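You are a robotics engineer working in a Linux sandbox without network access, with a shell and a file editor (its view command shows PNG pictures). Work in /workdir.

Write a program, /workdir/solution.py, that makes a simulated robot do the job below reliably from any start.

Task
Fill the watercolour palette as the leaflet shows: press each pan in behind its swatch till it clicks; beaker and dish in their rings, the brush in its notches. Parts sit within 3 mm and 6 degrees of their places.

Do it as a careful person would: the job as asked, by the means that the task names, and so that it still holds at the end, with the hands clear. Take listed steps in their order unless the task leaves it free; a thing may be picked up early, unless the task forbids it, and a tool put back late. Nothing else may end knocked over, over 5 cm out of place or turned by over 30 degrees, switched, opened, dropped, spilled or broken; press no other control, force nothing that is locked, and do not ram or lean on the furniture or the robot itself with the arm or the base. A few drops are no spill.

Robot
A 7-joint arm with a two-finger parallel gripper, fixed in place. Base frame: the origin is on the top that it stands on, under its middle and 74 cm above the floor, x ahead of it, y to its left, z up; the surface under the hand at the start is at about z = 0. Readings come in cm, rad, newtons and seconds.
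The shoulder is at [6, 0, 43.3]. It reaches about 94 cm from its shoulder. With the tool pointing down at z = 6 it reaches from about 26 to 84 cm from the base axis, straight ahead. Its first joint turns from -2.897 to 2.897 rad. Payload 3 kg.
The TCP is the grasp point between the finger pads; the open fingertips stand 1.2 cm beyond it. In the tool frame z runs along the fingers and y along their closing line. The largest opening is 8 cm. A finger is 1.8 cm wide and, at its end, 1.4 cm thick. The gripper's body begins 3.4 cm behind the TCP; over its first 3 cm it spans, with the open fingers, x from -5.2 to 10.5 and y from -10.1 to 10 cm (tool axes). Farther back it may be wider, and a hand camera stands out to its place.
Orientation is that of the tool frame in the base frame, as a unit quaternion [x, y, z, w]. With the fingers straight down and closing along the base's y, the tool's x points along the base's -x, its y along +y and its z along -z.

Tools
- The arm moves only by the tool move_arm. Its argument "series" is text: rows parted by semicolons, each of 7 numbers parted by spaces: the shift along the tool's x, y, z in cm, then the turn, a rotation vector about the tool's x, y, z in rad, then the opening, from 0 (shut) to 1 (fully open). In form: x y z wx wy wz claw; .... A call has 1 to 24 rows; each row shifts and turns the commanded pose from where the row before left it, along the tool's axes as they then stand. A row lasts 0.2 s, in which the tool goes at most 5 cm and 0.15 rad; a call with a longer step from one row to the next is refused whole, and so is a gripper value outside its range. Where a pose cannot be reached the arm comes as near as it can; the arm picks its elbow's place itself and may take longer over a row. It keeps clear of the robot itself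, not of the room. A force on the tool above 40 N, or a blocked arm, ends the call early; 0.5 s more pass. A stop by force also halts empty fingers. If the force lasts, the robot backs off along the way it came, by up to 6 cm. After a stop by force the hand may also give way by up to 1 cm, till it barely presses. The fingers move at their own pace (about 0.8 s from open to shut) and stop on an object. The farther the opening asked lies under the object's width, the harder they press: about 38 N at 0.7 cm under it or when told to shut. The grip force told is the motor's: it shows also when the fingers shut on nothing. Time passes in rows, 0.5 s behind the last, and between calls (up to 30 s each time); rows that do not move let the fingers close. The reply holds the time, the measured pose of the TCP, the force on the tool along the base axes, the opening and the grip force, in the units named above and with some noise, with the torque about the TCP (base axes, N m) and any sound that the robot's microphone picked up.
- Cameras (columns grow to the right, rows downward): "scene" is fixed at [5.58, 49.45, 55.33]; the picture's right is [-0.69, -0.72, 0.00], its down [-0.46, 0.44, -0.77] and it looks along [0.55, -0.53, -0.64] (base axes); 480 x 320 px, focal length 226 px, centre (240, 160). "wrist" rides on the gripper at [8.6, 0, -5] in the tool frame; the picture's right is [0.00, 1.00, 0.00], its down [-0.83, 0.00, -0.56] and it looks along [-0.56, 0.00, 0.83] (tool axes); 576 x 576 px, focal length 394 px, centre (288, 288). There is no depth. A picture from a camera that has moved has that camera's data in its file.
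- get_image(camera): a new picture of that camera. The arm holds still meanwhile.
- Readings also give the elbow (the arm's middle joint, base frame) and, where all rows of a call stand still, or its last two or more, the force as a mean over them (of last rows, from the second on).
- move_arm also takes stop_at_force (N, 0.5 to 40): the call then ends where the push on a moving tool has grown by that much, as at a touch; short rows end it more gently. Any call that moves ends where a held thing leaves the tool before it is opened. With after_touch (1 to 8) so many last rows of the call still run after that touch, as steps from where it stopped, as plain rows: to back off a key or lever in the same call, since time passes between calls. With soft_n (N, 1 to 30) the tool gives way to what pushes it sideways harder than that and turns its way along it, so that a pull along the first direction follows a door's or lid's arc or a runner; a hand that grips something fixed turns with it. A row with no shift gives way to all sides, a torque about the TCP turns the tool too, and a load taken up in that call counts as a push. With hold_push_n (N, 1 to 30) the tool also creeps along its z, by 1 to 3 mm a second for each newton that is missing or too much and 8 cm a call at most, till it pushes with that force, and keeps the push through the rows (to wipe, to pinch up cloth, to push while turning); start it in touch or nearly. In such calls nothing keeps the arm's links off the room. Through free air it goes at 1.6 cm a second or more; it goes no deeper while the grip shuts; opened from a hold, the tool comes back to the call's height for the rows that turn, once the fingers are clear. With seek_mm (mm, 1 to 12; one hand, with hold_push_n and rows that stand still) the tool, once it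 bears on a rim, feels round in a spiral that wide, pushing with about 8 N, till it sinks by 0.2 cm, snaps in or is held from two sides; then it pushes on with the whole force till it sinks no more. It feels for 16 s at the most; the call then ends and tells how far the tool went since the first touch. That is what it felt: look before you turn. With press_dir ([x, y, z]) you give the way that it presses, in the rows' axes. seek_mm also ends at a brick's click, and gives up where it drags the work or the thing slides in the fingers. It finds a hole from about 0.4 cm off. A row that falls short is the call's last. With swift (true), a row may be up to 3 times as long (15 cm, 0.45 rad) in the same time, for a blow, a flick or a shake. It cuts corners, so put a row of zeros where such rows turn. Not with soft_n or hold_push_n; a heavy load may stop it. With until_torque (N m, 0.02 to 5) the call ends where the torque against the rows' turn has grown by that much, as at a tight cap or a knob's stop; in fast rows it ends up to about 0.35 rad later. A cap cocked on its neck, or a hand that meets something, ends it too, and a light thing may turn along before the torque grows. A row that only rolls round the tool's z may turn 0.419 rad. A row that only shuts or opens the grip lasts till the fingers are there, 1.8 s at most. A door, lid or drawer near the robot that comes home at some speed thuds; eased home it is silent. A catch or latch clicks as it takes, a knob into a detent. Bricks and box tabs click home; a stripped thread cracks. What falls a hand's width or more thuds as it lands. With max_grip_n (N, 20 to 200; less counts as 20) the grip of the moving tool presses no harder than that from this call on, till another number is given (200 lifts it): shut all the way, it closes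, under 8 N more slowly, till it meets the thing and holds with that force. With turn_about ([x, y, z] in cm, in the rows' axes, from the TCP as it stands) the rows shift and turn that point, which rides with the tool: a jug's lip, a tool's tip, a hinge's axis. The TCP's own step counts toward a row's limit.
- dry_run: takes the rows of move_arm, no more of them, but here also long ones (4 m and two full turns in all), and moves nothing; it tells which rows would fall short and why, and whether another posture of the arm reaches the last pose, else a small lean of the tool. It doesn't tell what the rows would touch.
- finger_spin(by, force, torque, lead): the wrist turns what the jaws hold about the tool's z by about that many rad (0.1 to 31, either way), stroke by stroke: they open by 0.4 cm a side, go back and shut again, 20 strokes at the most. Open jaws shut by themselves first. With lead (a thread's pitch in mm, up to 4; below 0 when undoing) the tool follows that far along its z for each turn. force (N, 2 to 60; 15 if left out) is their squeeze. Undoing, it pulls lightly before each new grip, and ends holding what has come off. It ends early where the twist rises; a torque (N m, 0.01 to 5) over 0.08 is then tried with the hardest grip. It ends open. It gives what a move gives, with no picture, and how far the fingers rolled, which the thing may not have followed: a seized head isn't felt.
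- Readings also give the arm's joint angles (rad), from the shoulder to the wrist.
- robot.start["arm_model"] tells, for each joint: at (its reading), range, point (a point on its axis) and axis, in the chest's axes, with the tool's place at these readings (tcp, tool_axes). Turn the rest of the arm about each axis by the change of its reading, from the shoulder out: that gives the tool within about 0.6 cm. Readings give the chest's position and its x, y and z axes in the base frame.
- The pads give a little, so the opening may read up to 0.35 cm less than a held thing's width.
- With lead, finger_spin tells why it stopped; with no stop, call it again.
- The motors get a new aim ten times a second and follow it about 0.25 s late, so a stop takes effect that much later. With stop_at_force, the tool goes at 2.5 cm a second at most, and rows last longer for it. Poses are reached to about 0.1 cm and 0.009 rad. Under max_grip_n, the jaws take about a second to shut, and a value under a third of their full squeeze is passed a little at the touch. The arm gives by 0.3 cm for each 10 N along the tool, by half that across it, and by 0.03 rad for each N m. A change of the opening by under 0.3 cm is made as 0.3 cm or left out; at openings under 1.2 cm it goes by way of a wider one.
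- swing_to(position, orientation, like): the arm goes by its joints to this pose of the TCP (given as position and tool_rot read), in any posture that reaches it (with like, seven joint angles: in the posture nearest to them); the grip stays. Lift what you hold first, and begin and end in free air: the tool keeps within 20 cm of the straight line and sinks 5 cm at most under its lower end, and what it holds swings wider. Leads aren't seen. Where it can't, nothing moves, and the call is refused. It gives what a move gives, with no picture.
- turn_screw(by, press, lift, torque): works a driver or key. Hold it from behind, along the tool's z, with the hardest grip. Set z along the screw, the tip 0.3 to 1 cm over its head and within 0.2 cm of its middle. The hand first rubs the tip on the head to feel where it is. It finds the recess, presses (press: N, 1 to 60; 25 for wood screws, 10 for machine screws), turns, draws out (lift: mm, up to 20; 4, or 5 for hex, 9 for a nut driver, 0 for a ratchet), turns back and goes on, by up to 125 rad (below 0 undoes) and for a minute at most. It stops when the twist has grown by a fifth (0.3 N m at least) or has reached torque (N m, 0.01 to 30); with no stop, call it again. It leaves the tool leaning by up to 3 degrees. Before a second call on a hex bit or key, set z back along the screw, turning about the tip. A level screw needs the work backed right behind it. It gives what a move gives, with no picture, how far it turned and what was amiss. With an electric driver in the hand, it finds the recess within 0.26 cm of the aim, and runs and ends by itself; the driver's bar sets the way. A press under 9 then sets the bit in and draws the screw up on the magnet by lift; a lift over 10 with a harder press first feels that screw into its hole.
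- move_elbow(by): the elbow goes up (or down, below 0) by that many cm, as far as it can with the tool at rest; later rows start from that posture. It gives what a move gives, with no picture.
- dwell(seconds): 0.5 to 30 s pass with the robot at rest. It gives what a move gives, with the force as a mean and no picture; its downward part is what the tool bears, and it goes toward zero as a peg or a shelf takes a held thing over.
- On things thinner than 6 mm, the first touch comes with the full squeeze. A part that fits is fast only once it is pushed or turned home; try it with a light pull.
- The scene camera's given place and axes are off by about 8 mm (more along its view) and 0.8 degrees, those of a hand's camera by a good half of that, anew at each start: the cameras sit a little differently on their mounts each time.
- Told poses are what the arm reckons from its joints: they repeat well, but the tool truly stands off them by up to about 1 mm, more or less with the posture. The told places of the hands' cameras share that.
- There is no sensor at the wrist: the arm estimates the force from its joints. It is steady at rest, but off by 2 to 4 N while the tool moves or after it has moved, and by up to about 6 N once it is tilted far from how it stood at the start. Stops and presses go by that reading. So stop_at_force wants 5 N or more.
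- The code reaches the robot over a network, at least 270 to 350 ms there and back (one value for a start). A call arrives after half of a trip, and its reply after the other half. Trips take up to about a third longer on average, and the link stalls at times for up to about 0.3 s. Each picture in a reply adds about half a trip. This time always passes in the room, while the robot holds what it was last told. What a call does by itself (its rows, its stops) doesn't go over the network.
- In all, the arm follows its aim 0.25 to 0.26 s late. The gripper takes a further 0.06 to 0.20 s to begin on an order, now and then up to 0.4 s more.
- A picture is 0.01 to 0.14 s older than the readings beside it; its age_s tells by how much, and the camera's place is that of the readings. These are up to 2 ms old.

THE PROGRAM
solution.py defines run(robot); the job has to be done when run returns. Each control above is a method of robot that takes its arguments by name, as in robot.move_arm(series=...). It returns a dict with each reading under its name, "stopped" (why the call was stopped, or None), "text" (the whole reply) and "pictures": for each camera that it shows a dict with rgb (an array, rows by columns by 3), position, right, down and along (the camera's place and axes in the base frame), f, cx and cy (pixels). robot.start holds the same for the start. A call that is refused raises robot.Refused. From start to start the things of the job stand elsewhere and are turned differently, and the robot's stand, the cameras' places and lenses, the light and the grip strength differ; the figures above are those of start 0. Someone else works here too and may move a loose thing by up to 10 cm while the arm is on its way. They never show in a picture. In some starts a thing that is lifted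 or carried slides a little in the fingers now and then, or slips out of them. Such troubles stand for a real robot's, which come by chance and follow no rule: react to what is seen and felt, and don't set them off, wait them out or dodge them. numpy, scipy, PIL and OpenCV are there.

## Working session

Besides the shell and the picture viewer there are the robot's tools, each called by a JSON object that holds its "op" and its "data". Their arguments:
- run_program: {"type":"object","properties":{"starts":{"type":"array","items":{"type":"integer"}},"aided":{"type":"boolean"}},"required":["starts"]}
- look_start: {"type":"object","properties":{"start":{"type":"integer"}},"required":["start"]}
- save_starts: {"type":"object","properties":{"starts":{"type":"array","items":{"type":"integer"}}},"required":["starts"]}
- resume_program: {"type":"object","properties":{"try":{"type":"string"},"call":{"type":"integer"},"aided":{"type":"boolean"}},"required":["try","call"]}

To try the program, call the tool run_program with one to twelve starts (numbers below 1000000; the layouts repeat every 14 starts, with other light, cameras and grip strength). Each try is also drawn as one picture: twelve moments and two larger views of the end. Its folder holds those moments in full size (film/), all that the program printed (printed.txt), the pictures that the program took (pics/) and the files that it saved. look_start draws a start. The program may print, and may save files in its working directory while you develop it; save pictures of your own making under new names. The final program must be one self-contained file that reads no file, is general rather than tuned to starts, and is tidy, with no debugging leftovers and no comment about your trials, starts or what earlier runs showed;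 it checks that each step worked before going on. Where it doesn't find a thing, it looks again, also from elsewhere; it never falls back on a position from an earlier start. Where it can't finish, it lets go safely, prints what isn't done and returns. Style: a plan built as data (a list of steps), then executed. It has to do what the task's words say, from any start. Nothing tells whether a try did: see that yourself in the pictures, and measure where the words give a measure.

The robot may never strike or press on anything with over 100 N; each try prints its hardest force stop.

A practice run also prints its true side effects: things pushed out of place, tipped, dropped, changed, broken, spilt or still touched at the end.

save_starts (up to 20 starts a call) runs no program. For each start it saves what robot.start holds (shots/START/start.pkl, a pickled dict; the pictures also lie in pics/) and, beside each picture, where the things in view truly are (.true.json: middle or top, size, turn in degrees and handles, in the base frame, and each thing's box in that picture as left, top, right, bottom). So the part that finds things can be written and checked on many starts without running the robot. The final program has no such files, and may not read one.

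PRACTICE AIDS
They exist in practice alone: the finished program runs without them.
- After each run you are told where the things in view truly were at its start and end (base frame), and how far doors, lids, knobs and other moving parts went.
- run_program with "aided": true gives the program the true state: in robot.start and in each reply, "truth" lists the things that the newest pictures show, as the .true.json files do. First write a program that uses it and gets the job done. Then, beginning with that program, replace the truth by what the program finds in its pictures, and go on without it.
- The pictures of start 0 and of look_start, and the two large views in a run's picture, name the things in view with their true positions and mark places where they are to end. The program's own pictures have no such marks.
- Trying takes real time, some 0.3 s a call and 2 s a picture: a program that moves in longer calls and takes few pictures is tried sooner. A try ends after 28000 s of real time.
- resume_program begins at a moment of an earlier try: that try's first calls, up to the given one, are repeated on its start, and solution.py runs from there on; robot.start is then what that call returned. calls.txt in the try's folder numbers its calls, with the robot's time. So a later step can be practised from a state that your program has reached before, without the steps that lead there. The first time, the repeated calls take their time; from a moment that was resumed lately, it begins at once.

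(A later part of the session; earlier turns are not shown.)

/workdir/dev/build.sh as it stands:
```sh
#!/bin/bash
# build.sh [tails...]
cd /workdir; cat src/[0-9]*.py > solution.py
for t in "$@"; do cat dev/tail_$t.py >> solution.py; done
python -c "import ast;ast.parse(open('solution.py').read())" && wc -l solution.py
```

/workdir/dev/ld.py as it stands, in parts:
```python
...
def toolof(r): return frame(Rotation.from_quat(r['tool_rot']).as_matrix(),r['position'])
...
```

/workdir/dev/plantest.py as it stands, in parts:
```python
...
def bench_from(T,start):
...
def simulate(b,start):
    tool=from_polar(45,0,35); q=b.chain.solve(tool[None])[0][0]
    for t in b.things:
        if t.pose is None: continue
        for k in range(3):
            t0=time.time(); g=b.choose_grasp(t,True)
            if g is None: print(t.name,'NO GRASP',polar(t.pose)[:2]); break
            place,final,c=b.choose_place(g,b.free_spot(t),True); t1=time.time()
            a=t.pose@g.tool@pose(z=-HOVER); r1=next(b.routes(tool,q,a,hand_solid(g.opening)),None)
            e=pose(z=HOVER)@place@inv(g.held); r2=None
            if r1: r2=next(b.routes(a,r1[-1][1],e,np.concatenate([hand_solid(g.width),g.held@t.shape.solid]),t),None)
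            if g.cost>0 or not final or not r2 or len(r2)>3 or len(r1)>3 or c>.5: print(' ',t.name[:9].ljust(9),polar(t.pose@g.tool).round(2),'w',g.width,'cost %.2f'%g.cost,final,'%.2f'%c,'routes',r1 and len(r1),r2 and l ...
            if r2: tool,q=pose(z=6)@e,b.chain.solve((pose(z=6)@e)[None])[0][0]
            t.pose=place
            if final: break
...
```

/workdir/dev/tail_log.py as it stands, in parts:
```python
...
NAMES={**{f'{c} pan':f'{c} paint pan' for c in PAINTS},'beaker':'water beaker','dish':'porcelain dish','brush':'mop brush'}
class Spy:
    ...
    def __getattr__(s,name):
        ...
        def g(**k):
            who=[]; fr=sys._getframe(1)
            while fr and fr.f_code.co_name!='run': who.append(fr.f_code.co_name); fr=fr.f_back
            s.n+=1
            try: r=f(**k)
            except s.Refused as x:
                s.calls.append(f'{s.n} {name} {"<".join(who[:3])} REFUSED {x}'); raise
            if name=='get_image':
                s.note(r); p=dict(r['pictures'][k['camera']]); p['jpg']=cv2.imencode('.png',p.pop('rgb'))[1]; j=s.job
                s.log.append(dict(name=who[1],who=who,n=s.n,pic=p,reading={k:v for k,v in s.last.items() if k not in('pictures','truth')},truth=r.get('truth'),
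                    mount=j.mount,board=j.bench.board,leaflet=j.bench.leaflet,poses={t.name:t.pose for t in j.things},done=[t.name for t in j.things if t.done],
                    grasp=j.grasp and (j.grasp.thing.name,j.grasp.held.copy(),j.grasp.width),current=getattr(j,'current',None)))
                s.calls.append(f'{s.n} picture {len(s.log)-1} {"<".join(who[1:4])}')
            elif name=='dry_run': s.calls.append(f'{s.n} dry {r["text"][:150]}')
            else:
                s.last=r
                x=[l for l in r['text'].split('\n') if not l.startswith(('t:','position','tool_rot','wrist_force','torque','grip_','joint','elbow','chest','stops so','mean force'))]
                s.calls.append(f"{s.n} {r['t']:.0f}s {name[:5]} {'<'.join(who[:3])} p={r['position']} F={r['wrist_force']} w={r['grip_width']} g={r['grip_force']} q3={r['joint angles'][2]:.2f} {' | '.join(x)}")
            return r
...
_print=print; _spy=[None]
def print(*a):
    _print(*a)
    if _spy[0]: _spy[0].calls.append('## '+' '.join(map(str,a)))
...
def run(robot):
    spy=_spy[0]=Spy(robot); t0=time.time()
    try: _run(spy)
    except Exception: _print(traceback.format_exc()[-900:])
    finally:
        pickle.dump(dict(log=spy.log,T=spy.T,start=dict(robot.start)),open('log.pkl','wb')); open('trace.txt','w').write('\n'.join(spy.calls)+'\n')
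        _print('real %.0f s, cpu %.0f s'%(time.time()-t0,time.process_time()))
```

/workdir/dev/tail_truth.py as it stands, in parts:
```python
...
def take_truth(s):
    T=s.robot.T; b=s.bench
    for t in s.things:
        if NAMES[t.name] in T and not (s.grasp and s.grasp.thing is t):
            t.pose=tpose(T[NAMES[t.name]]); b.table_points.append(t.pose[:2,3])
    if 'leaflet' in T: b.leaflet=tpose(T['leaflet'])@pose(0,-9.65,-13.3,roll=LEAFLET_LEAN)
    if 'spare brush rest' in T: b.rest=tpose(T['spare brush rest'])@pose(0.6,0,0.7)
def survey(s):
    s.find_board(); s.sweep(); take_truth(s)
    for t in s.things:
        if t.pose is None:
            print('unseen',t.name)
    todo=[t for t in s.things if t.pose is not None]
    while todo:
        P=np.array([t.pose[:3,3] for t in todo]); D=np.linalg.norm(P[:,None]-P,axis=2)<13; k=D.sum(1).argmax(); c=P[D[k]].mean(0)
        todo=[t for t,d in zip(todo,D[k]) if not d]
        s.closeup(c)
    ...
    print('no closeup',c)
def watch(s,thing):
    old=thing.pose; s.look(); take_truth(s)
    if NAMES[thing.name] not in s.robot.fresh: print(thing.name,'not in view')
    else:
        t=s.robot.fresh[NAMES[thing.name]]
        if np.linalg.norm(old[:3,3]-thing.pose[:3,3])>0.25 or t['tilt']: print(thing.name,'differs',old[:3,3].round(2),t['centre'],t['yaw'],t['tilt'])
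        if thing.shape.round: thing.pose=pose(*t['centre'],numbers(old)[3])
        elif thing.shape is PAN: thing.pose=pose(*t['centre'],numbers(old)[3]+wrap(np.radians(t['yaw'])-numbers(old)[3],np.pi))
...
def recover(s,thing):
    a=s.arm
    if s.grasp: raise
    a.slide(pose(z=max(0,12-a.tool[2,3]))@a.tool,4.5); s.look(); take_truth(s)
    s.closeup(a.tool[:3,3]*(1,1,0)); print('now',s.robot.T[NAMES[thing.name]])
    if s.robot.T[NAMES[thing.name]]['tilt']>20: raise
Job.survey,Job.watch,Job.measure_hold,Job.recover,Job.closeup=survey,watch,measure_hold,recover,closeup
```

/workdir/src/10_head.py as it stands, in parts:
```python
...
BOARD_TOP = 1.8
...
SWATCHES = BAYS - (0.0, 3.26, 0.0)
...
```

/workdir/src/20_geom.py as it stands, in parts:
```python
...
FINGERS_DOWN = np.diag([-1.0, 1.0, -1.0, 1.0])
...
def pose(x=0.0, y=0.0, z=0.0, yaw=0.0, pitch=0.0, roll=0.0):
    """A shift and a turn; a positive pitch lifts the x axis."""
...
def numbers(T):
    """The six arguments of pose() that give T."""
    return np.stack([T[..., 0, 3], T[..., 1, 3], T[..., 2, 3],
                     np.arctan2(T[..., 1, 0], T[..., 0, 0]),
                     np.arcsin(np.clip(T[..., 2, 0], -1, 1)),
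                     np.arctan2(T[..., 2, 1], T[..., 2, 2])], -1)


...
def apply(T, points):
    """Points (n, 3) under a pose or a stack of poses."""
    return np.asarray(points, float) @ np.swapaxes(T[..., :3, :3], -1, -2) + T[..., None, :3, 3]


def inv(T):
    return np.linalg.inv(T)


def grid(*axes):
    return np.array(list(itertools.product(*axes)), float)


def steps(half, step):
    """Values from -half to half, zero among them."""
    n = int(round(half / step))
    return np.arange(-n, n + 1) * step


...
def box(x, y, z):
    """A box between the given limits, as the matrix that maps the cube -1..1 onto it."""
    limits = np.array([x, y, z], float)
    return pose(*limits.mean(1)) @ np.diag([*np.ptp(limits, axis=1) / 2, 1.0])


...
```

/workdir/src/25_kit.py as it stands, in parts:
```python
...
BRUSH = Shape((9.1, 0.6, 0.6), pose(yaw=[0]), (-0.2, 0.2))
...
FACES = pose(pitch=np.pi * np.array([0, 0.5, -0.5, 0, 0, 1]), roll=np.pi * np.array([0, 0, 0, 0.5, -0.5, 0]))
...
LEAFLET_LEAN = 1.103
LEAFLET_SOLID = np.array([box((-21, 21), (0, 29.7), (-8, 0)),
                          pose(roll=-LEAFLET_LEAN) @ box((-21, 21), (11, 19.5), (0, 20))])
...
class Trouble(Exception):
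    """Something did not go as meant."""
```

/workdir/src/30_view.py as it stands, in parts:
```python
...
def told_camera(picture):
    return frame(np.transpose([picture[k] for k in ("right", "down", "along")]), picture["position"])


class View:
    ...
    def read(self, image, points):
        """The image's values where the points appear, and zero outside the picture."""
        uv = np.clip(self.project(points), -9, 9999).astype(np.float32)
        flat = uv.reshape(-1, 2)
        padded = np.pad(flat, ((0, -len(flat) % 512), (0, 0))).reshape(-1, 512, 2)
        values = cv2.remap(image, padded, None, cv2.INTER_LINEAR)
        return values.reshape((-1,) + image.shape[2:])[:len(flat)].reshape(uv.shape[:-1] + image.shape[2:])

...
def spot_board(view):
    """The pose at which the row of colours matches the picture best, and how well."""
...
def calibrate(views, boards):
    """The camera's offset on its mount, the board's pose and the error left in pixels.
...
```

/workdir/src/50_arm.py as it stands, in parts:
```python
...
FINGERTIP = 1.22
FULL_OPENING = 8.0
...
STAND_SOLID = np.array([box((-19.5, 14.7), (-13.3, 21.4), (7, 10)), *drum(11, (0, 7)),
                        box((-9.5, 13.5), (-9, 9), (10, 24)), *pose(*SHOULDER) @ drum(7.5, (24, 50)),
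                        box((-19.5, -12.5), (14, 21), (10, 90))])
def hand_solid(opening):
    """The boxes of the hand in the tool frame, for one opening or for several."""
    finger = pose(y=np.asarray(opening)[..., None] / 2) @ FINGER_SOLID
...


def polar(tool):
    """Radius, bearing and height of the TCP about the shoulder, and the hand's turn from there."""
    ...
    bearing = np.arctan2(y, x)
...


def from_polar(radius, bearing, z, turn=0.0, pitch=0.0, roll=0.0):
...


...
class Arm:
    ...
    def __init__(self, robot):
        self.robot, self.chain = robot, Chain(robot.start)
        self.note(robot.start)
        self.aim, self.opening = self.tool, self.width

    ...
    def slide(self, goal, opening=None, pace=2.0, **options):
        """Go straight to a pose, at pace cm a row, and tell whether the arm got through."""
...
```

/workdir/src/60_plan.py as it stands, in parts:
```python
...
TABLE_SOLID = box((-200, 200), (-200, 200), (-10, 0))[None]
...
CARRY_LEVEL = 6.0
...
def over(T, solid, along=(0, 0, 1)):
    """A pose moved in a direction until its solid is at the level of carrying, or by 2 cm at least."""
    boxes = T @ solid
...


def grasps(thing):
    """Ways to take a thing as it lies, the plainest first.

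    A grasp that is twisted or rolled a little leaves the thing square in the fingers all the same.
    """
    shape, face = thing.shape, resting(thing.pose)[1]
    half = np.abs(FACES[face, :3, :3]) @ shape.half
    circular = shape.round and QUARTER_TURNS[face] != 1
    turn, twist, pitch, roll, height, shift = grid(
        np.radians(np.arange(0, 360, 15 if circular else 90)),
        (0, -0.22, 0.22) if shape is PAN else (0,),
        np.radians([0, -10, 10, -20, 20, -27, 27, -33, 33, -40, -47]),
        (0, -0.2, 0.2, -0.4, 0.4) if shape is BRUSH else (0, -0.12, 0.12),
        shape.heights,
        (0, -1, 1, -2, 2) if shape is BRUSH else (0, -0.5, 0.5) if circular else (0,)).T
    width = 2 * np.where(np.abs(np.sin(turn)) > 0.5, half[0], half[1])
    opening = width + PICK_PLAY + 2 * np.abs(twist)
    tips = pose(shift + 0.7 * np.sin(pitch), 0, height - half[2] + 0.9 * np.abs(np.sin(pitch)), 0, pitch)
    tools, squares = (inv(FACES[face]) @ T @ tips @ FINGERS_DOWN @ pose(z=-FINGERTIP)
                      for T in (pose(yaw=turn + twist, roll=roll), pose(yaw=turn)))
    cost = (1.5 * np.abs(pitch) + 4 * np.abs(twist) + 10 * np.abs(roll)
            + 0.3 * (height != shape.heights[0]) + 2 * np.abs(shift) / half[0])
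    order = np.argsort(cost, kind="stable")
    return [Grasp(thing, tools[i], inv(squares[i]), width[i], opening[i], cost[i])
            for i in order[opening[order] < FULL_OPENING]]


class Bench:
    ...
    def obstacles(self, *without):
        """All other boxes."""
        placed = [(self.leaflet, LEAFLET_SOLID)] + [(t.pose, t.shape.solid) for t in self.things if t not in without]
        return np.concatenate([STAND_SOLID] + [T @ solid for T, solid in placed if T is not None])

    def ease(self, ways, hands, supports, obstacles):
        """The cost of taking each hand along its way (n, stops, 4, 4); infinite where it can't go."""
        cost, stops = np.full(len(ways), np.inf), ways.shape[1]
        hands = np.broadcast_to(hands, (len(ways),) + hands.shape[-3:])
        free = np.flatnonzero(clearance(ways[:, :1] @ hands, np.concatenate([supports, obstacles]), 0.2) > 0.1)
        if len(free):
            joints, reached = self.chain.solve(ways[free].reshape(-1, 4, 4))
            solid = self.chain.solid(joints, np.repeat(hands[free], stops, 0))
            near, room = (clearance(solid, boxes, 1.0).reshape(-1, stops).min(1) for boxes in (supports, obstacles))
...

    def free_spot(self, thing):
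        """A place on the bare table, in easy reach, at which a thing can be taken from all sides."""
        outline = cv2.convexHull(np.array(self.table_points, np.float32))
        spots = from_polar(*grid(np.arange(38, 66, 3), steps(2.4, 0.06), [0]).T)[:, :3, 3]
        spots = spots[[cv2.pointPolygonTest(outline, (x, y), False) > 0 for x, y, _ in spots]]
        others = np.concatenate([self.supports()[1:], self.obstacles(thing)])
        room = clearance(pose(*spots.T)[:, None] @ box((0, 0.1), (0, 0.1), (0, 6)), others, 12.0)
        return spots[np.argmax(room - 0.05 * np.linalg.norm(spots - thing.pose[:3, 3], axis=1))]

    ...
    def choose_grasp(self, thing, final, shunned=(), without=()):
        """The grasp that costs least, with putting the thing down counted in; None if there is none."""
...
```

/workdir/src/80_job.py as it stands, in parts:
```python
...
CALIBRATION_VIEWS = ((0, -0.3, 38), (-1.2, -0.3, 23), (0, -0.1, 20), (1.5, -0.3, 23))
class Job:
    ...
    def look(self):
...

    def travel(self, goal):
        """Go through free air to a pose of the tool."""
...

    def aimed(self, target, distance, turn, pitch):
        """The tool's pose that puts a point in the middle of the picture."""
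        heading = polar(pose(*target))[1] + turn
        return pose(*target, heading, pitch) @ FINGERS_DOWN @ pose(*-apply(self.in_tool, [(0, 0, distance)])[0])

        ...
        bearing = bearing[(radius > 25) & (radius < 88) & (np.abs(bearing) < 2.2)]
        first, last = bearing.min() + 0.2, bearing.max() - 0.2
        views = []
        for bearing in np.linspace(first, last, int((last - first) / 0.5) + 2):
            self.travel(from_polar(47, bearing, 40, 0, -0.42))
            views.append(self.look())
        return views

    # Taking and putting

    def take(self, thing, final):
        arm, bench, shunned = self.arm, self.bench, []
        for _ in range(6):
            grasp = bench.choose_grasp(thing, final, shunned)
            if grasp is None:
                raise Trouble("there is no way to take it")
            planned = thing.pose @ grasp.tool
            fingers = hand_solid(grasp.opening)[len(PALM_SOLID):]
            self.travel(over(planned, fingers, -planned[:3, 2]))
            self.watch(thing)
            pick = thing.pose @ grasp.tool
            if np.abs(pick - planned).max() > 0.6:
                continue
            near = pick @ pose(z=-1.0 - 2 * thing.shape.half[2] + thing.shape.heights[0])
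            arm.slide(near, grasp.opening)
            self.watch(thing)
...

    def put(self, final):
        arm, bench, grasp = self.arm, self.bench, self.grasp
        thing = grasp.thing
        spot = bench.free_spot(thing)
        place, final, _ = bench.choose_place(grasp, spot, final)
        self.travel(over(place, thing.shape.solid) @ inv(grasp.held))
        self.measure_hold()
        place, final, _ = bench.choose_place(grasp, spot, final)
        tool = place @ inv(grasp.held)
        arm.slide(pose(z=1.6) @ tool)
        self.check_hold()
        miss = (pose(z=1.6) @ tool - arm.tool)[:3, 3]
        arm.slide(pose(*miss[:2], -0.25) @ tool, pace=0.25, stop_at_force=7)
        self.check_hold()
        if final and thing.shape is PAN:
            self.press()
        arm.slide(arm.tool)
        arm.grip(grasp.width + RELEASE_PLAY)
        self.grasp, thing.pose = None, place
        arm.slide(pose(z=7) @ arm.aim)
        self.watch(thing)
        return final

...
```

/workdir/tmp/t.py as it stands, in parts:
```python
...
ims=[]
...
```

View /workdir/tmp/a.png

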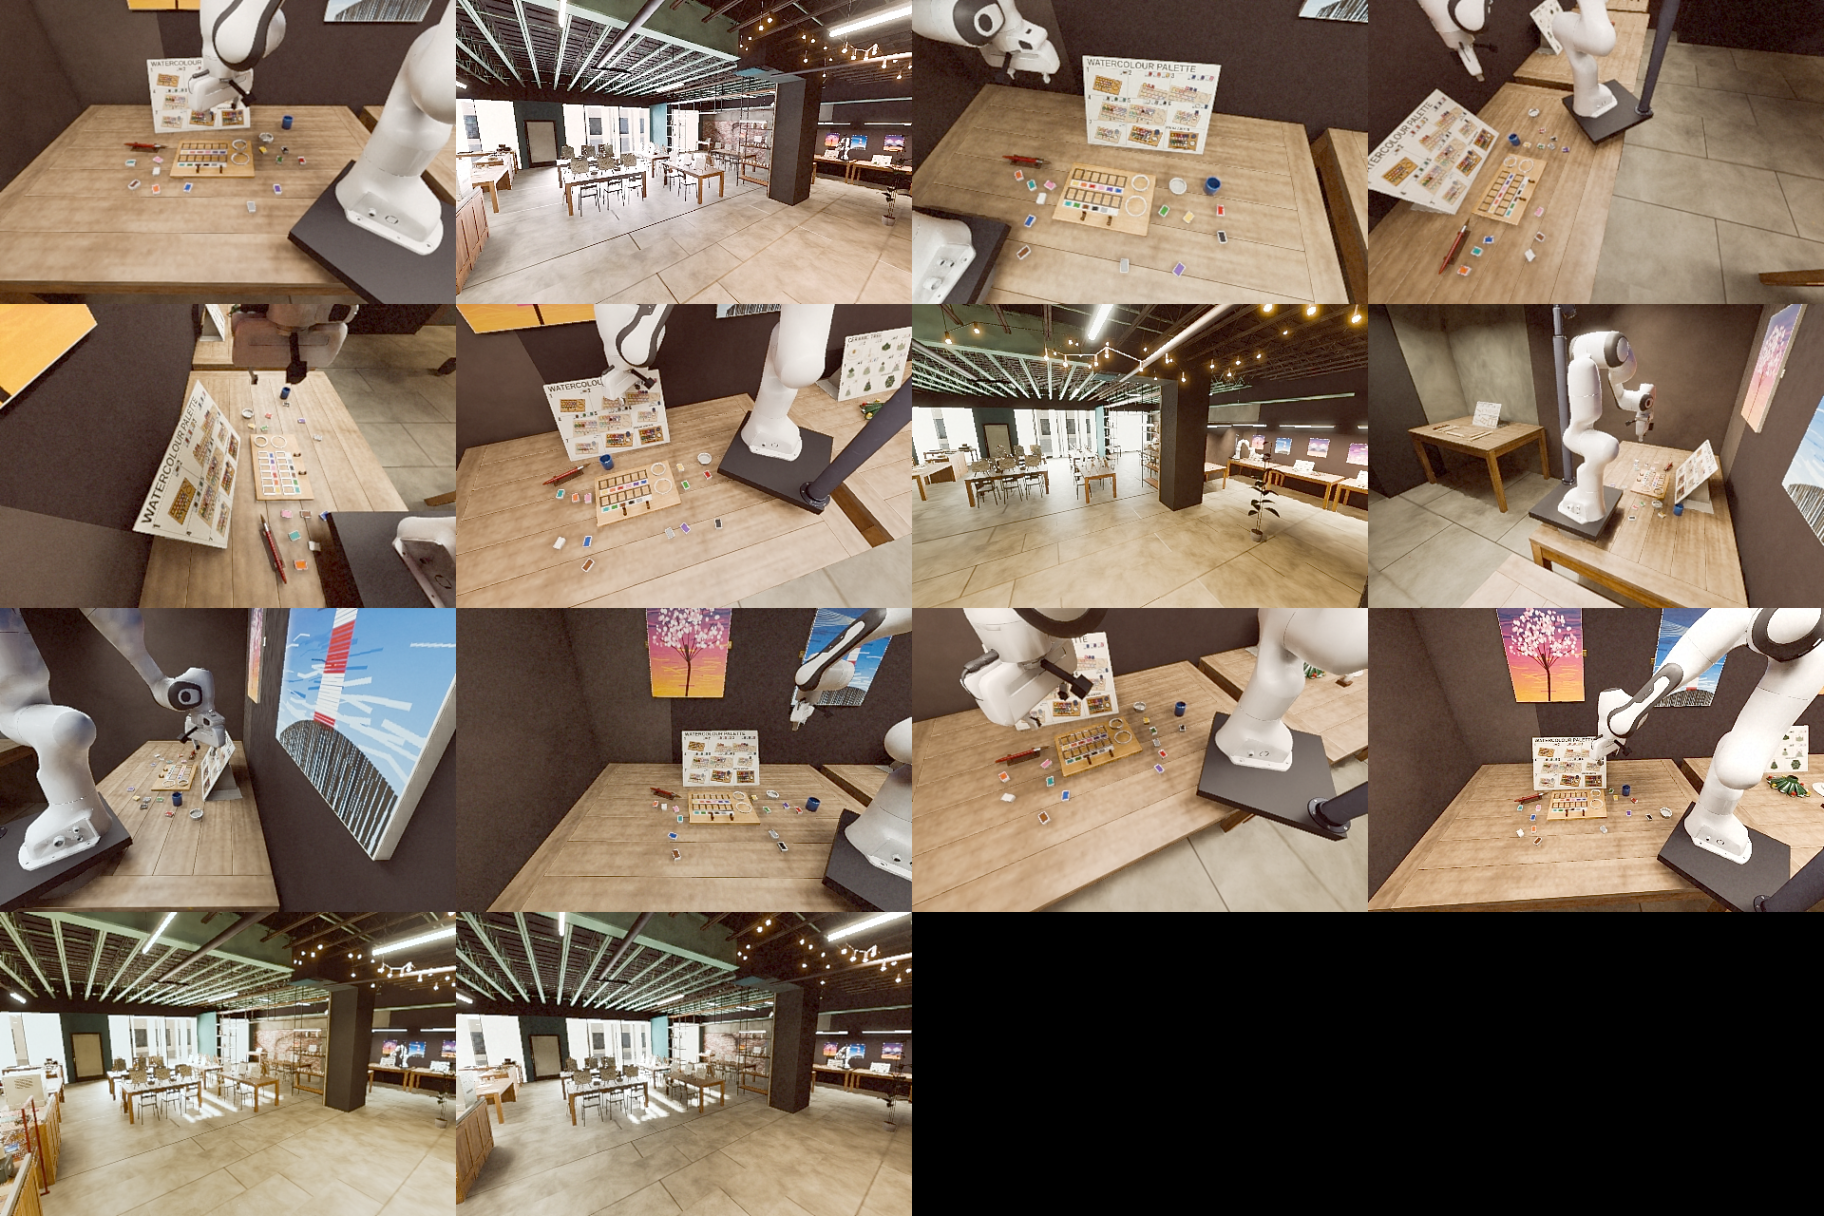

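```bash
cd /workdir
python - <<'E'
def sub(f,a,b,n=1):
    s=open(f).read(); assert a in s,(f,a); open(f,'w').write(s.replace(a,b))
sub('src/50_arm.py','self.aim, self.opening = self.tool, self.width','self.aim, self.opening = self.tool, min(self.width, FULL_OPENING)')
open('src/20_geom.py','a').write('''

def behind(eye, points, boxes):
    """Whether the line from the eye to each point passes through one of the boxes."""
    start, end = (apply(inv(boxes), p) for p in ([eye], points))
    low, high = ((side - start) / (end - start + 1e-9) for side in (-1, 1))
    enter, leave = np.minimum(low, high).max(-1), np.maximum(low, high).min(-1)
    return ((enter < leave) & (enter < 1) & (leave > 0)).any(0)
''')
sub('src/60_plan.py','''    tools, squares = (inv(FACES[face]) @ T @ tips @ FINGERS_DOWN @ pose(z=-FINGERTIP)
                      for T in (pose(yaw=turn + twist, roll=roll), pose(yaw=turn)))''','''    tools, squares = (inv(FACES[face]) @ T @ tips @ FINGERS_DOWN @ pose(z=-FINGERTIP)
                      for T in (pose(yaw=turn + twist, roll=roll), pose(yaw=turn, roll=roll * (shape is BRUSH))))''')
sub('src/60_plan.py','leaves the thing square in the fingers all the same.','leaves a thing with flat sides square in the fingers.')
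sub('src/60_plan.py','''        """All other boxes."""
        placed = [(self.leaflet, LEAFLET_SOLID)] + [(t.pose, t.shape.solid) for t in self.things if t not in without]
        return np.concatenate([STAND_SOLID] + [T @ solid for T, solid in placed if T is not None])
''','''        """All other boxes."""
        return np.concatenate([self.fixtures()] + [t.pose @ t.shape.solid for t in self.things
                                                   if t.pose is not None and t not in without])

    def fixtures(self):
        """The robot's stand, the leaflet and, since a wall may be there, all that lies behind it."""
        if self.leaflet is None:
            return STAND_SOLID
        back = (inv(self.board) @ self.leaflet)[1, 3] + 19.5
        wall = self.board @ box((-200, 200), (back, back + 100), (-10, 200))
        return np.concatenate([STAND_SOLID, self.leaflet @ LEAFLET_SOLID, [wall]])
''')
sub('src/60_plan.py','''    def free_spot(self''','''    def viewpoints(self, points, distance, in_tool, least=1):
        """A few poses of the tool from which the points are all seen, from about that distance."""
        near = np.linalg.norm(points[:, None] - points, axis=2) < 0.3 * distance
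        aims = np.unique(np.round(near @ points / near.sum(1, keepdims=True) / (0.2 * distance)), axis=0,
                         return_index=True)[1]
        aim, turn, pitch = grid(aims, (0, -0.9, 0.9, 2.4), (-0.45, -0.2, -0.75, 0.05)).T
        middles = (near @ points / near.sum(1, keepdims=True))[aim.astype(int)]
        tools = aimed(middles, distance, turn, pitch, in_tool)
        cost = self.ease(tools[:, None], hand_solid(FULL_OPENING) @ np.diag([1.2, 1.2, 1.2, 1]),
                         pose(z=CARRY_LEVEL) @ TABLE_SOLID, self.obstacles())
        cost += 0.3 * np.abs(turn) + np.abs(pitch + 0.45)
        tools, cost = tools[np.isfinite(cost)], cost[np.isfinite(cost)]
        seen = np.zeros((len(tools), len(points)), bool)
        for row, camera in zip(seen, tools @ in_tool):
            x, y, z = apply(inv(camera), points).T
            row[:] = ((np.abs(x) < 0.6 * z) & (y > -0.6 * z) & (y < 0.25 * z) & (z < 1.3 * distance)
                      & ~behind(camera[:3, 3], points, self.fixtures()))
        chosen = []
        while seen.size and seen.sum(1).max() >= least:
            best = np.argmax(seen.sum(1) / (1 + 0.3 * cost))
            chosen.append(tools[best])
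            seen &= ~seen[best]
        return sorted(chosen, key=lambda tool: polar(tool)[1])

    def free_spot(self''')
sub('src/60_plan.py','''def grasps(thing):''','''def aimed(target, distance, turn, pitch, in_tool):
    """The pose of the tool that puts a point into the middle of the picture."""
    x, y, z = np.transpose(target)
    heading = polar(pose(x, y))[..., 1] + turn
    return pose(x, y, z, heading, pitch) @ FINGERS_DOWN @ pose(*-apply(in_tool, [(0, 0, distance)])[0])


def grasps(thing):''')
s=open('src/80_job.py').read()
a=s.index('    def aimed(self'); b=s.index('    # Taking and putting')
s=s[:a]+'''    def views(self, points, distance, least=1):
        """Pictures that show the points, one after the other."""
        for tool in self.bench.viewpoints(points, distance, self.in_tool, least):
            self.travel(tool)
            yield self.look()

    # Finding things

    def find_board(self):
        """Rise and turn the hand on the spot till the board is seen, then calibrate on it."""
        arm, bench = self.arm, self.bench
        arm.slide(pose(z=max(0, 40 - arm.tool[2, 3])) @ arm.tool, pace=4)
        radius, bearing, height = polar(arm.tool)[:3]
        for turn in (0, 1.0, 2.0, 3.0, -1.9, -1.0):
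            self.travel(from_polar(radius, bearing, height, turn))
            board, match = spot_board(self.look())
            if match > 0.85:
                break
        else:
            raise Trouble("the board is not to be seen")
        bench.board = board
        bench.leaflet = board @ pose(-2.5, 13, -BOARD_TOP, roll=LEAFLET_LEAN)
        views = []
        for turn, pitch, distance in CALIBRATION_VIEWS:
            self.travel(aimed(apply(board, SWATCHES).mean(0), distance, turn, pitch, self.in_tool))
            views.append(self.look())
        self.mount, bench.board, error = calibrate(views, [spot_board(view)[0] for view in views])
        if error > 0.8:
            raise Trouble("the camera could not be calibrated")
        return views

    def sweep(self):
        """Views from high up of the table on all sides of the board."""
        points = apply(self.bench.board, grid(steps(48, 3), steps(24, 3) - 3, [-1]))
        radius = polar(pose(*points.T))[:, 0]
        return list(self.views(points[(radius > 15) & (radius < 87)], 48, least=3))

'''+s[b:]
s=s.replace('''            if grasp is None:
                raise Trouble("there is no way to take it")
''','''            if grasp is None:
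                self.make_room(thing, final)
                continue
''')
s=s.replace('''    def put(self, final):''','''    def make_room(self, thing, final):
        """Set aside the neighbour that keeps the hand from a thing."""
        loose = [t for t in self.things if t is not thing and not t.done and t.pose is not None]
        for other in sorted(loose, key=lambda t: np.linalg.norm((t.pose - thing.pose)[:3, 3]))[:4]:
            if self.bench.choose_grasp(thing, final, without=[other]) and self.bench.choose_grasp(other, False):
                self.take(other, False)
                self.put(False)
                return
        raise Trouble("there is no way to take it")

    def put(self, final):''')
open('src/80_job.py','w').write(s)
s=open('dev/tail_truth.py').read()
a=s.index("    todo=[t for"); b=s.index("def watch")
s=s[:a]+'''    s.closeup(np.array([t.pose[:3,3] for t in s.things if t.pose is not None]))
def closeup(s,c):
    for v in s.views(np.atleast_2d(c),28): take_truth(s)
'''+s[b:]
s=s.replace("    if s.robot.T[NAMES[thing.name]]['tilt']>20: raise","    s.fails=getattr(s,'fails',0)+1\n    if s.robot.T[NAMES[thing.name]]['tilt']>20 or s.fails>4: raise")
open('dev/tail_truth.py','w').write(s)
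sub('dev/tail_log.py',"_print(traceback.format_exc()[-900:])","_print(traceback.format_exc()[-420:])")
sub('dev/tail_log.py',"name=who[1],","name=[w for w in who[1:] if w!='views'][0],")
sub('dev/plantest.py',"pose(z=-HOVER)","pose(z=-6)"); sub('dev/plantest.py',"pose(z=HOVER)@place","over(place,t.shape.solid)")
E
cat > dev/t1.py <<'E'
__name__='x'
exec(open('dev/plantest.py').read())
for run in ['004_start2','011_start6','006_start18','011_start11']:
    d=LOG(run); b=bench_from(d['T'],d['start']); it=inv(toolof(d['start']))@told_camera(d['start']['pictures']['wrist'])
    print(run,numbers(inv(b.board)@b.leaflet).round(1)[:2])
    points = apply(b.board, grid(steps(48, 3), steps(24, 3) - 3, [-1])); radius = polar(pose(*points.T))[:, 0]
    t0=time.time(); V=b.viewpoints(points[(radius > 15) & (radius < 87)],48,it,3); print(polar(np.array(V)).round(2),time.time()-t0)
    t0=time.time(); V=b.viewpoints(np.array([t.pose[:3,3] for t in b.things if t.pose is not None]),28,it); print(len(V),time.time()-t0)
    if run=='011_start6':
        g=b.choose_grasp(b.things[2],True,without=[b.things[12],b.things[0]]); print(g and polar(b.things[2].pose@g.tool))
        b.things[12].pose=None; simulate(b,d['start'])
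E
python dev/t1.py
```

```text
004_start2 [ 8.6 20.5]
[[33.55 -1.51 40.02  0.   -0.45  0.  ]
 [66.79 -1.26 40.02  0.   -0.45  0.  ]
 [51.45 -1.14 34.49  0.    0.05  0.  ]
 [56.24 -0.86 38.72  0.   -0.75  0.  ]
 [33.63  0.13 40.02  0.   -0.45  0.  ]] 0.6119499206542969
3 0.055287837982177734
011_start6 [-3.5 15.9]
[[62.85  0.37 38.37 -0.   -0.2   0.  ]
 [54.49  0.46 38.58 -0.75 -0.75  0.  ]
 [54.02  0.49 39.93  0.92 -0.45  0.  ]
 [43.75  1.37 39.93 -0.   -0.45  0.  ]
 [52.48  1.41 34.48  2.66  0.05  0.  ]] 0.6311700344085693
4 0.06866884231567383
[82.176  0.483  2.116  2.362 -0.471  0.   ]
  red paint [82.18  0.48  2.12  2.36 -0.47  0.  ] w 3.2 cost 0.71 True 0.21 routes 1 2 0.2s 0.1s
  blue pain [24.42  0.62  2.12 -1.82 -0.47  0.  ] w 2.1 cost 0.71 False 1.22 routes 1 2 0.6s 0.0s
  brown pai [27.87  0.8   1.98 -0.52 -0.17  0.  ] w 3.2 cost 0.26 True 0.11 routes 1 1 0.1s 0.0s
  white pai [16.15  0.79  2.11 -1.13 -0.82  0.  ] w 3.2 cost 2.11 True 0.08 routes 3 3 0.1s 0.0s
  porcelain [83.64  0.27  2.22  3.06 -0.47  0.  ] w 5.5 cost 0.71 True 0.01 routes 2 3 0.7s 0.1s
006_start18 [-7.9 17.2]
[[61.2   0.38 38.32  0.   -0.2   0.  ]
 [57.74  0.65 39.9   0.   -0.45  0.  ]
 [56.38  0.89 38.59  0.   -0.75  0.  ]
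 [47.14  1.75 34.41  2.69  0.05  0.  ]
 [44.79  1.86 39.9   0.   -0.45  0.  ]] 0.6301095485687256
3 0.07761383056640625
011_start11 [-4.5 12.6]
[[33.94 -0.16 39.88  0.   -0.45  0.  ]
 [42.09  0.07 39.88  0.   -0.45  0.  ]
 [38.03  0.35 39.88  0.   -0.45  0.  ]
 [61.36  0.47 38.29  0.   -0.2   0.  ]] 0.5559256076812744
2 0.06307840347290039
```

```bash
cd /workdir && sed -i 's/pose(-2.5, 13, -BOARD_TOP/pose(0, 12, -BOARD_TOP/' src/80_job.py && dev/build.sh log truth
```

```text
1021 solution.py
```

{"op": "run_program", "data": {"starts": [1,2,4,5,6,7], "aided": true}}

```text
start 1: the program ran to its end; ended at 502 s after 365 calls; force stops 0; side effects: none; picture: runs/012_start1/film.png
truly, at the start (base frame, cm): water beaker middle [51.3, -5.6, 2.6], turned 8.0 degrees; mop brush middle [83.1, 28.2, 1.9], turned -111.0 degrees; yellow paint pan middle [37.6, -6.0, 0.7], turned -131.0 degrees; red paint pan middle [45.1, -0.4, 0.7], turned -143.0 degrees; green paint pan middle [36.9, 3.5, 0.7], turned -131.0 degrees; palette board middle [53.0, 17.7, 1.8], turned -135.0 degrees; leaflet middle [78.9, 0.6, 13.3], turned -134.0 degrees
truly, at the end (base frame, cm): porcelain dish middle [44.8, 12.1, 2.8], turned 164.0 degrees; mop brush middle [47.8, 23.6, 3.2], turned -135.0 degrees; yellow paint pan middle [64.8, 21.8, 2.5], turned -135.0 degrees; orange paint pan middle [62.7, 19.8, 2.5], turned 45.0 degrees; red paint pan middle [60.7, 17.7, 2.5], turned 45.0 degrees; pink paint pan middle [58.6, 15.7, 2.5], turned 45.0 degrees; purple paint pan middle [56.6, 13.6, 2.5], turned 45.0 degrees; blue paint pan middle [54.5, 11.5, 2.5], turned 45.0 degrees; teal paint pan middle [59.8, 26.8, 2.5], turned -135.0 degrees; green paint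 pan middle [57.8, 24.7, 2.5], turned -135.0 degrees; brown paint pan middle [55.7, 22.6, 2.5], turned 45.0 degrees; black paint pan middle [53.7, 20.6, 2.5], turned -136.0 degrees; grey paint pan middle [51.6, 18.5, 2.5], turned 45.0 degrees; white paint pan middle [49.6, 16.5, 2.5], turned -135.0 degrees; palette board middle [53.0, 17.8, 1.8], turned -135.0 degrees; spare brush rest middle [83.3, 28.8, 1.2], turned -111.0 degrees
red pan slid [-0.22  0.01 -0.08] 0
pink pan differs [53.4 37.3  0.7] [46.0, 42.6, 0.7] -147.0 0
grey pan slid [-0.27 -0.01 -0.04] 0
real 873 s, cpu 9 s

start 2: the program ran to its end; ended at 561 s after 361 calls; force stops 0; side effects: none; picture: runs/012_start2/film.png
truly, at the start (base frame, cm): water beaker middle [38.7, -67.4, 2.6], turned 114.0 degrees; porcelain dish middle [37.3, -56.8, 1.0], turned -56.0 degrees; mop brush middle [37.7, -4.2, 1.9], turned -88.0 degrees; yellow paint pan middle [27.9, -61.1, 0.7], turned -121.0 degrees; orange paint pan middle [32.0, -3.8, 0.7], turned -49.0 degrees; red paint pan middle [31.8, -70.5, 0.7], turned -87.0 degrees; pink paint pan middle [30.4, -15.6, 0.7], turned 162.0 degrees; purple paint pan middle [13.3, -59.5, 0.7], turned -120.0 degrees; blue paint pan middle [18.2, -14.1, 0.7], turned -96.0 degrees; teal paint pan middle [29.4, -9.6, 0.7], turned -49.0 degrees; green paint pan middle [28.6, -53.5, 0.7], turned -115.0 degrees; brown paint pan middle [9.6, -16.3, 0.7], turned -125.0 degrees; black paint pan middle [23.9, -71.0, 0.7], turned -74.0 degrees; grey paint pan middle [11.5, -44.8, 0.7], turned -81.0 degrees; white paint pan middle [25.6, -14.6, 0.7], turned -85.0 degrees; spare brush rest middle [37.7, -3.6, 1.2], turned -88.0 degrees
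truly, at the end (base frame, cm): water beaker middle [36.0, -44.7, 4.4], turned -30.0 degrees; porcelain dish middle [28.3, -44.8, 2.8], turned -45.0 degrees; mop brush middle [22.3, -34.7, 3.2], turned -90.0 degrees; purple paint pan middle [35.6, -35.3, 2.5], turned 90.0 degrees; blue paint pan middle [35.6, -38.2, 2.5], turned -90.0 degrees; green paint pan middle [28.6, -26.6, 2.5], turned 91.0 degrees; brown paint pan middle [28.6, -29.5, 2.6], turned -89.0 degrees; black paint pan middle [28.6, -32.4, 2.5], turned 90.0 degrees; grey paint pan middle [28.6, -35.3, 2.5], turned 90.0 degrees; white paint pan middle [28.6, -38.2, 2.5], turned -90.0 degrees; palette board middle [30.1, -34.9, 1.8], turned -90.0 degrees; leaflet middle [60.1, -42.9, 13.3], turned -86.0 degrees
brown pan slid [0.27 0.   0.28] 1
real 934 s, cpu 9 s

start 4: the program ran to its end; ended at 516 s after 378 calls; force stops 0; side effects: none; picture: runs/012_start4/film.png
truly, at the start (base frame, cm): water beaker middle [76.7, 19.1, 2.6], turned 105.0 degrees; porcelain dish middle [62.8, 39.8, 1.0], turned -73.0 degrees; mop brush middle [7.1, 37.0, 1.9], turned 14.0 degrees; yellow paint pan middle [55.0, 38.5, 0.7], turned -33.0 degrees; orange paint pan middle [2.3, 29.5, 0.7], turned 0.0 degrees; red paint pan middle [61.8, 29.7, 0.7], turned -30.0 degrees; pink paint pan middle [15.9, 30.6, 0.7], turned -12.0 degrees; purple paint pan middle [58.4, 14.2, 0.7], turned -8.0 degrees; blue paint pan middle [15.4, 17.9, 0.7], turned 28.0 degrees; teal paint pan middle [9.6, 29.4, 0.7], turned 19.0 degrees; green paint pan middle [53.6, 32.8, 0.7], turned 17.0 degrees; brown paint pan middle [15.8, 24.1, 0.7], turned 175.0 degrees; black paint pan middle [70.3, 19.1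, 0.7], turned -13.0 degrees; grey paint pan middle [47.9, 9.9, 0.7], turned -20.0 degrees; white paint pan middle [6.7, 24.1, 0.7], turned -7.0 degrees; leaflet middle [28.6, 56.7, 13.3], turned -9.0 degrees
truly, at the end (base frame, cm): water beaker middle [44.9, 35.4, 4.4], turned 59.0 degrees; porcelain dish middle [44.7, 27.9, 2.8], turned -15.0 degrees; mop brush middle [34.6, 22.1, 3.2], turned -1.0 degrees; yellow paint pan middle [23.9, 35.4, 2.5], turned -1.0 degrees; orange paint pan middle [26.8, 35.4, 2.5], turned 179.0 degrees; red paint pan middle [29.7, 35.4, 2.5], turned -1.0 degrees; pink paint pan middle [32.6, 35.3, 2.5], turned 179.0 degrees; purple paint pan middle [35.5, 35.3, 2.5], turned 179.0 degrees; blue paint pan middle [38.4, 35.3, 2.5], turned -2.0 degrees; teal paint pan middle [23.8, 28.4, 2.5], turned -1.0 degrees; green paint pan middle [26.7, 28.4, 2.5], turned -1.0 degrees; brown paint pan middle [29.6, 28.4, 2.5], turned 180.0 degrees; black paint pan middle [32.5, 28.3, 2.5], turned -1.0 degrees; grey paint pan middle [35.4, 28.3, 2.5], turned -1.0 degrees; white paint pan middle [38.3, 28.3, 2.5], turned 179.0 degrees; palette board middle [35.0, 29.8, 1.8], turned 0.0 degrees
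blue pan slid [0.28 0.02 0.32] 1
white pan slid [ 0.24  0.04 -0.04] 0
real 897 s, cpu 9 s

start 5: the program ran to its end; ended at 474 s after 324 calls; force stops 0; side effects: none; picture: runs/012_start5/film.png
truly, at the start (base frame, cm): water beaker middle [55.9, 34.6, 2.6], turned -51.0 degrees; porcelain dish middle [22.6, 14.0, 1.0], turned -83.0 degrees; mop brush middle [66.4, 45.6, 1.9], turned -119.0 degrees; yellow paint pan middle [29.5, 22.1, 0.7], turned -128.0 degrees; orange paint pan middle [56.5, 51.7, 0.7], turned -133.0 degrees; red paint pan middle [18.4, 20.3, 0.7], turned -126.0 degrees; pink paint pan middle [52.5, 49.7, 0.7], turned -138.0 degrees; purple paint pan middle [16.3, 42.9, 0.7], turned -111.0 degrees; blue paint pan middle [41.7, 61.2, 0.7], turned -149.0 degrees; teal paint pan middle [62.6, 53.1, 0.7], turned -151.0 degrees; green paint pan middle [23.8, 28.4, 0.7], turned -128.0 degrees; brown paint pan middle [36.8, 66.2, 0.7], turned 178.0 degrees; black paint pan middle [7.3, 36.4, 0.7], turned -150.0 degrees; grey paint pan middle [20.0, 46.7, 0.7], turned -123.0 degrees; white paint pan middle [49.3, 65.7, 0.7], turned -167.0 degrees; leaflet middle [62.3, 18.9, 13.3], turned -137.0 degrees
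truly, at the end (base frame, cm): porcelain dish middle [30.6, 33.1, 2.8], turned 29.0 degrees; mop brush middle [33.7, 44.6, 3.2], turned -135.0 degrees; yellow paint pan middle [50.7, 42.8, 2.5], turned -135.0 degrees; orange paint pan middle [48.6, 40.8, 2.5], turned 45.0 degrees; red paint pan middle [46.6, 38.7, 2.5], turned -135.0 degrees; pink paint pan middle [44.5, 36.7, 2.5], turned 45.0 degrees; purple paint pan middle [42.5, 34.6, 2.5], turned 45.0 degrees; teal paint pan middle [45.7, 47.8, 2.5], turned 45.0 degrees; green paint pan middle [43.7, 45.7, 2.5], turned 45.0 degrees; brown paint pan middle [41.6, 43.7, 2.5], turned 45.0 degrees; black paint pan middle [39.6, 41.6, 2.5], turned -135.0 degrees; grey paint pan middle [37.5, 39.6, 2.5], turned 45.0 degrees; white paint pan middle [35.5, 37.5, 2.5], turned 45.0 degrees; palette board middle [38.9, 38.8, 1.8], turned -135.0 degrees; spare brush rest middle [66.7, 46.1, 1.2], turned -119.0 degrees; leaflet middle [62.3, 18.9, 13.3], turned -137.0 degrees
real 834 s, cpu 7 s

start 6: the program ran to its end; ended at 573 s after 372 calls; force stops 0; side effects: none; picture: runs/012_start6/film.png
truly, at the start (base frame, cm): water beaker middle [69.6, 39.7, 2.6], turned -128.0 degrees; porcelain dish middle [86.8, 22.5, 1.0], turned -124.0 degrees; yellow paint pan middle [75.2, 33.1, 0.7], turned 1.0 degrees; red paint pan middle [79.0, 38.1, 0.7], turned -17.0 degrees; purple paint pan middle [71.6, 26.9, 0.7], turned 27.0 degrees; green paint pan middle [65.1, 32.1, 0.7], turned -18.0 degrees; black paint pan middle [77.2, 10.5, 0.7], turned 41.0 degrees; grey paint pan middle [56.2, 10.3, 0.7], turned -6.0 degrees; palette board middle [45.0, 30.0, 1.8], turned 0.0 degrees;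 leaflet middle [39.5, 55.2, 13.3], turned 12.0 degrees
truly, at the end (base frame, cm): water beaker middle [55.2, 35.4, 4.6], turned 58.0 degrees; porcelain dish middle [54.6, 28.1, 2.8], turned 2.0 degrees; mop brush middle [44.5, 22.0, 3.2], turned 0.0 degrees; purple paint pan middle [45.3, 35.4, 2.5], turned -180.0 degrees; blue paint pan middle [48.2, 35.4, 2.5], turned 180.0 degrees; green paint pan middle [36.7, 28.3, 2.5], turned -180.0 degrees; brown paint pan middle [39.6, 28.3, 2.5], turned 0.0 degrees; black paint pan middle [42.5, 28.4, 2.5], turned 0.0 degrees; grey paint pan middle [45.4, 28.4, 2.5], turned 0.0 degrees; white paint pan middle [48.3, 28.4, 2.5], turned 0.0 degrees; palette board middle [45.0, 29.9, 1.8], turned 0.0 degrees; leaflet middle [39.5, 55.2, 13.3], turned 12.0 degrees
red pan: it is not in the fingers
now {'name': 'red paint pan', 'centre': [79.0, 38.1, 0.7], 'size': [2.1, 3.2, 1.4], 'yaw': -17.0, 'tilt': 0, 'foot_top_z': [0.0, 1.4]}
teal pan slid [0.02 0.02 0.26] 0
white pan slid [ 0.12 -0.05  0.28] 3
beaker differs [63.9 37.1  2.2] [63.9, 37.1, 2.2] -28.0 91
beaker differs [63.9 37.1  2.2] [63.9, 37.1, 2.2] -28.0 91
beaker slid [-0.41 -0.   -0.01] 90
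beaker differs [54.73 35.61  4.41] [55.2, 35.4, 4.6] 58.0 71
real 948 s, cpu 14 s

start 7: the program ran to its end; ended at 495 s after 353 calls; force stops 0; side effects: none; picture: runs/012_start7/film.png
truly, at the start (base frame, cm): water beaker middle [43.1, 27.6, 2.6], turned -18.0 degrees; porcelain dish middle [32.2, 28.7, 1.0], turned -79.0 degrees; mop brush middle [32.2, 76.5, 1.9], turned -101.0 degrees; yellow paint pan middle [35.9, 22.0, 0.7], turned 60.0 degrees; red paint pan middle [21.8, 21.6, 0.7], turned -91.0 degrees; pink paint pan middle [22.4, 70.4, 0.7], turned -96.0 degrees; teal paint pan middle [11.3, 64.0, 0.7], turned -98.0 degrees; green paint pan middle [24.5, 26.3, 0.7], turned -124.0 degrees; black paint pan middle [22.7, 12.9, 0.7], turned -68.0 degrees; grey paint pan middle [10.4, 37.6, 0.7], turned -94.0 degrees; palette board middle [25.0, 50.0, 1.8], turned -90.0 degrees; leaflet middle [49.2, 55.4, 13.3], turned -86.0 degrees
truly, at the end (base frame, cm): water beaker middle [30.9, 40.2, 4.4], turned -120.0 degrees; porcelain dish middle [23.4, 40.1, 2.8], turned -15.0 degrees; mop brush middle [17.3, 50.3, 3.2], turned -90.0 degrees; yellow paint pan middle [30.6, 61.1, 2.5], turned 90.0 degrees; orange paint pan middle [30.6, 58.2, 2.5], turned -89.0 degrees; red paint pan middle [30.6, 55.3, 2.5], turned -90.0 degrees; pink paint pan middle [30.6, 52.4, 2.5], turned -90.0 degrees; purple paint pan middle [30.6, 49.5, 2.5], turned -90.0 degrees; blue paint pan middle [30.6, 46.6, 2.5], turned 91.0 degrees; teal paint pan middle [23.6, 61.1, 2.5], turned 90.0 degrees; green paint pan middle [23.6, 58.2, 2.5], turned -90.0 degrees; brown paint pan middle [23.6, 55.3, 2.5], turned 90.0 degrees; black paint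 pan middle [23.6, 52.4, 2.5], turned 90.0 degrees; grey paint pan middle [23.6, 49.5, 2.5], turned 90.0 degrees; white paint pan middle [23.6, 46.6, 2.5], turned 90.0 degrees; palette board middle [25.1, 49.9, 1.8], turned -90.0 degrees
orange pan slid [-0.5  -0.03  0.2 ] 0
pink pan slid [-0.03 -0.    0.34] 0
grey pan: it is not in the fingers
now {'name': 'grey paint pan', 'centre': [10.4, 37.5, 0.7], 'size': [2.1, 3.2, 1.4], 'yaw': -94.0, 'tilt': 0, 'foot_top_z': [0.0, 1.4]}
real 865 s, cpu 8 s
```

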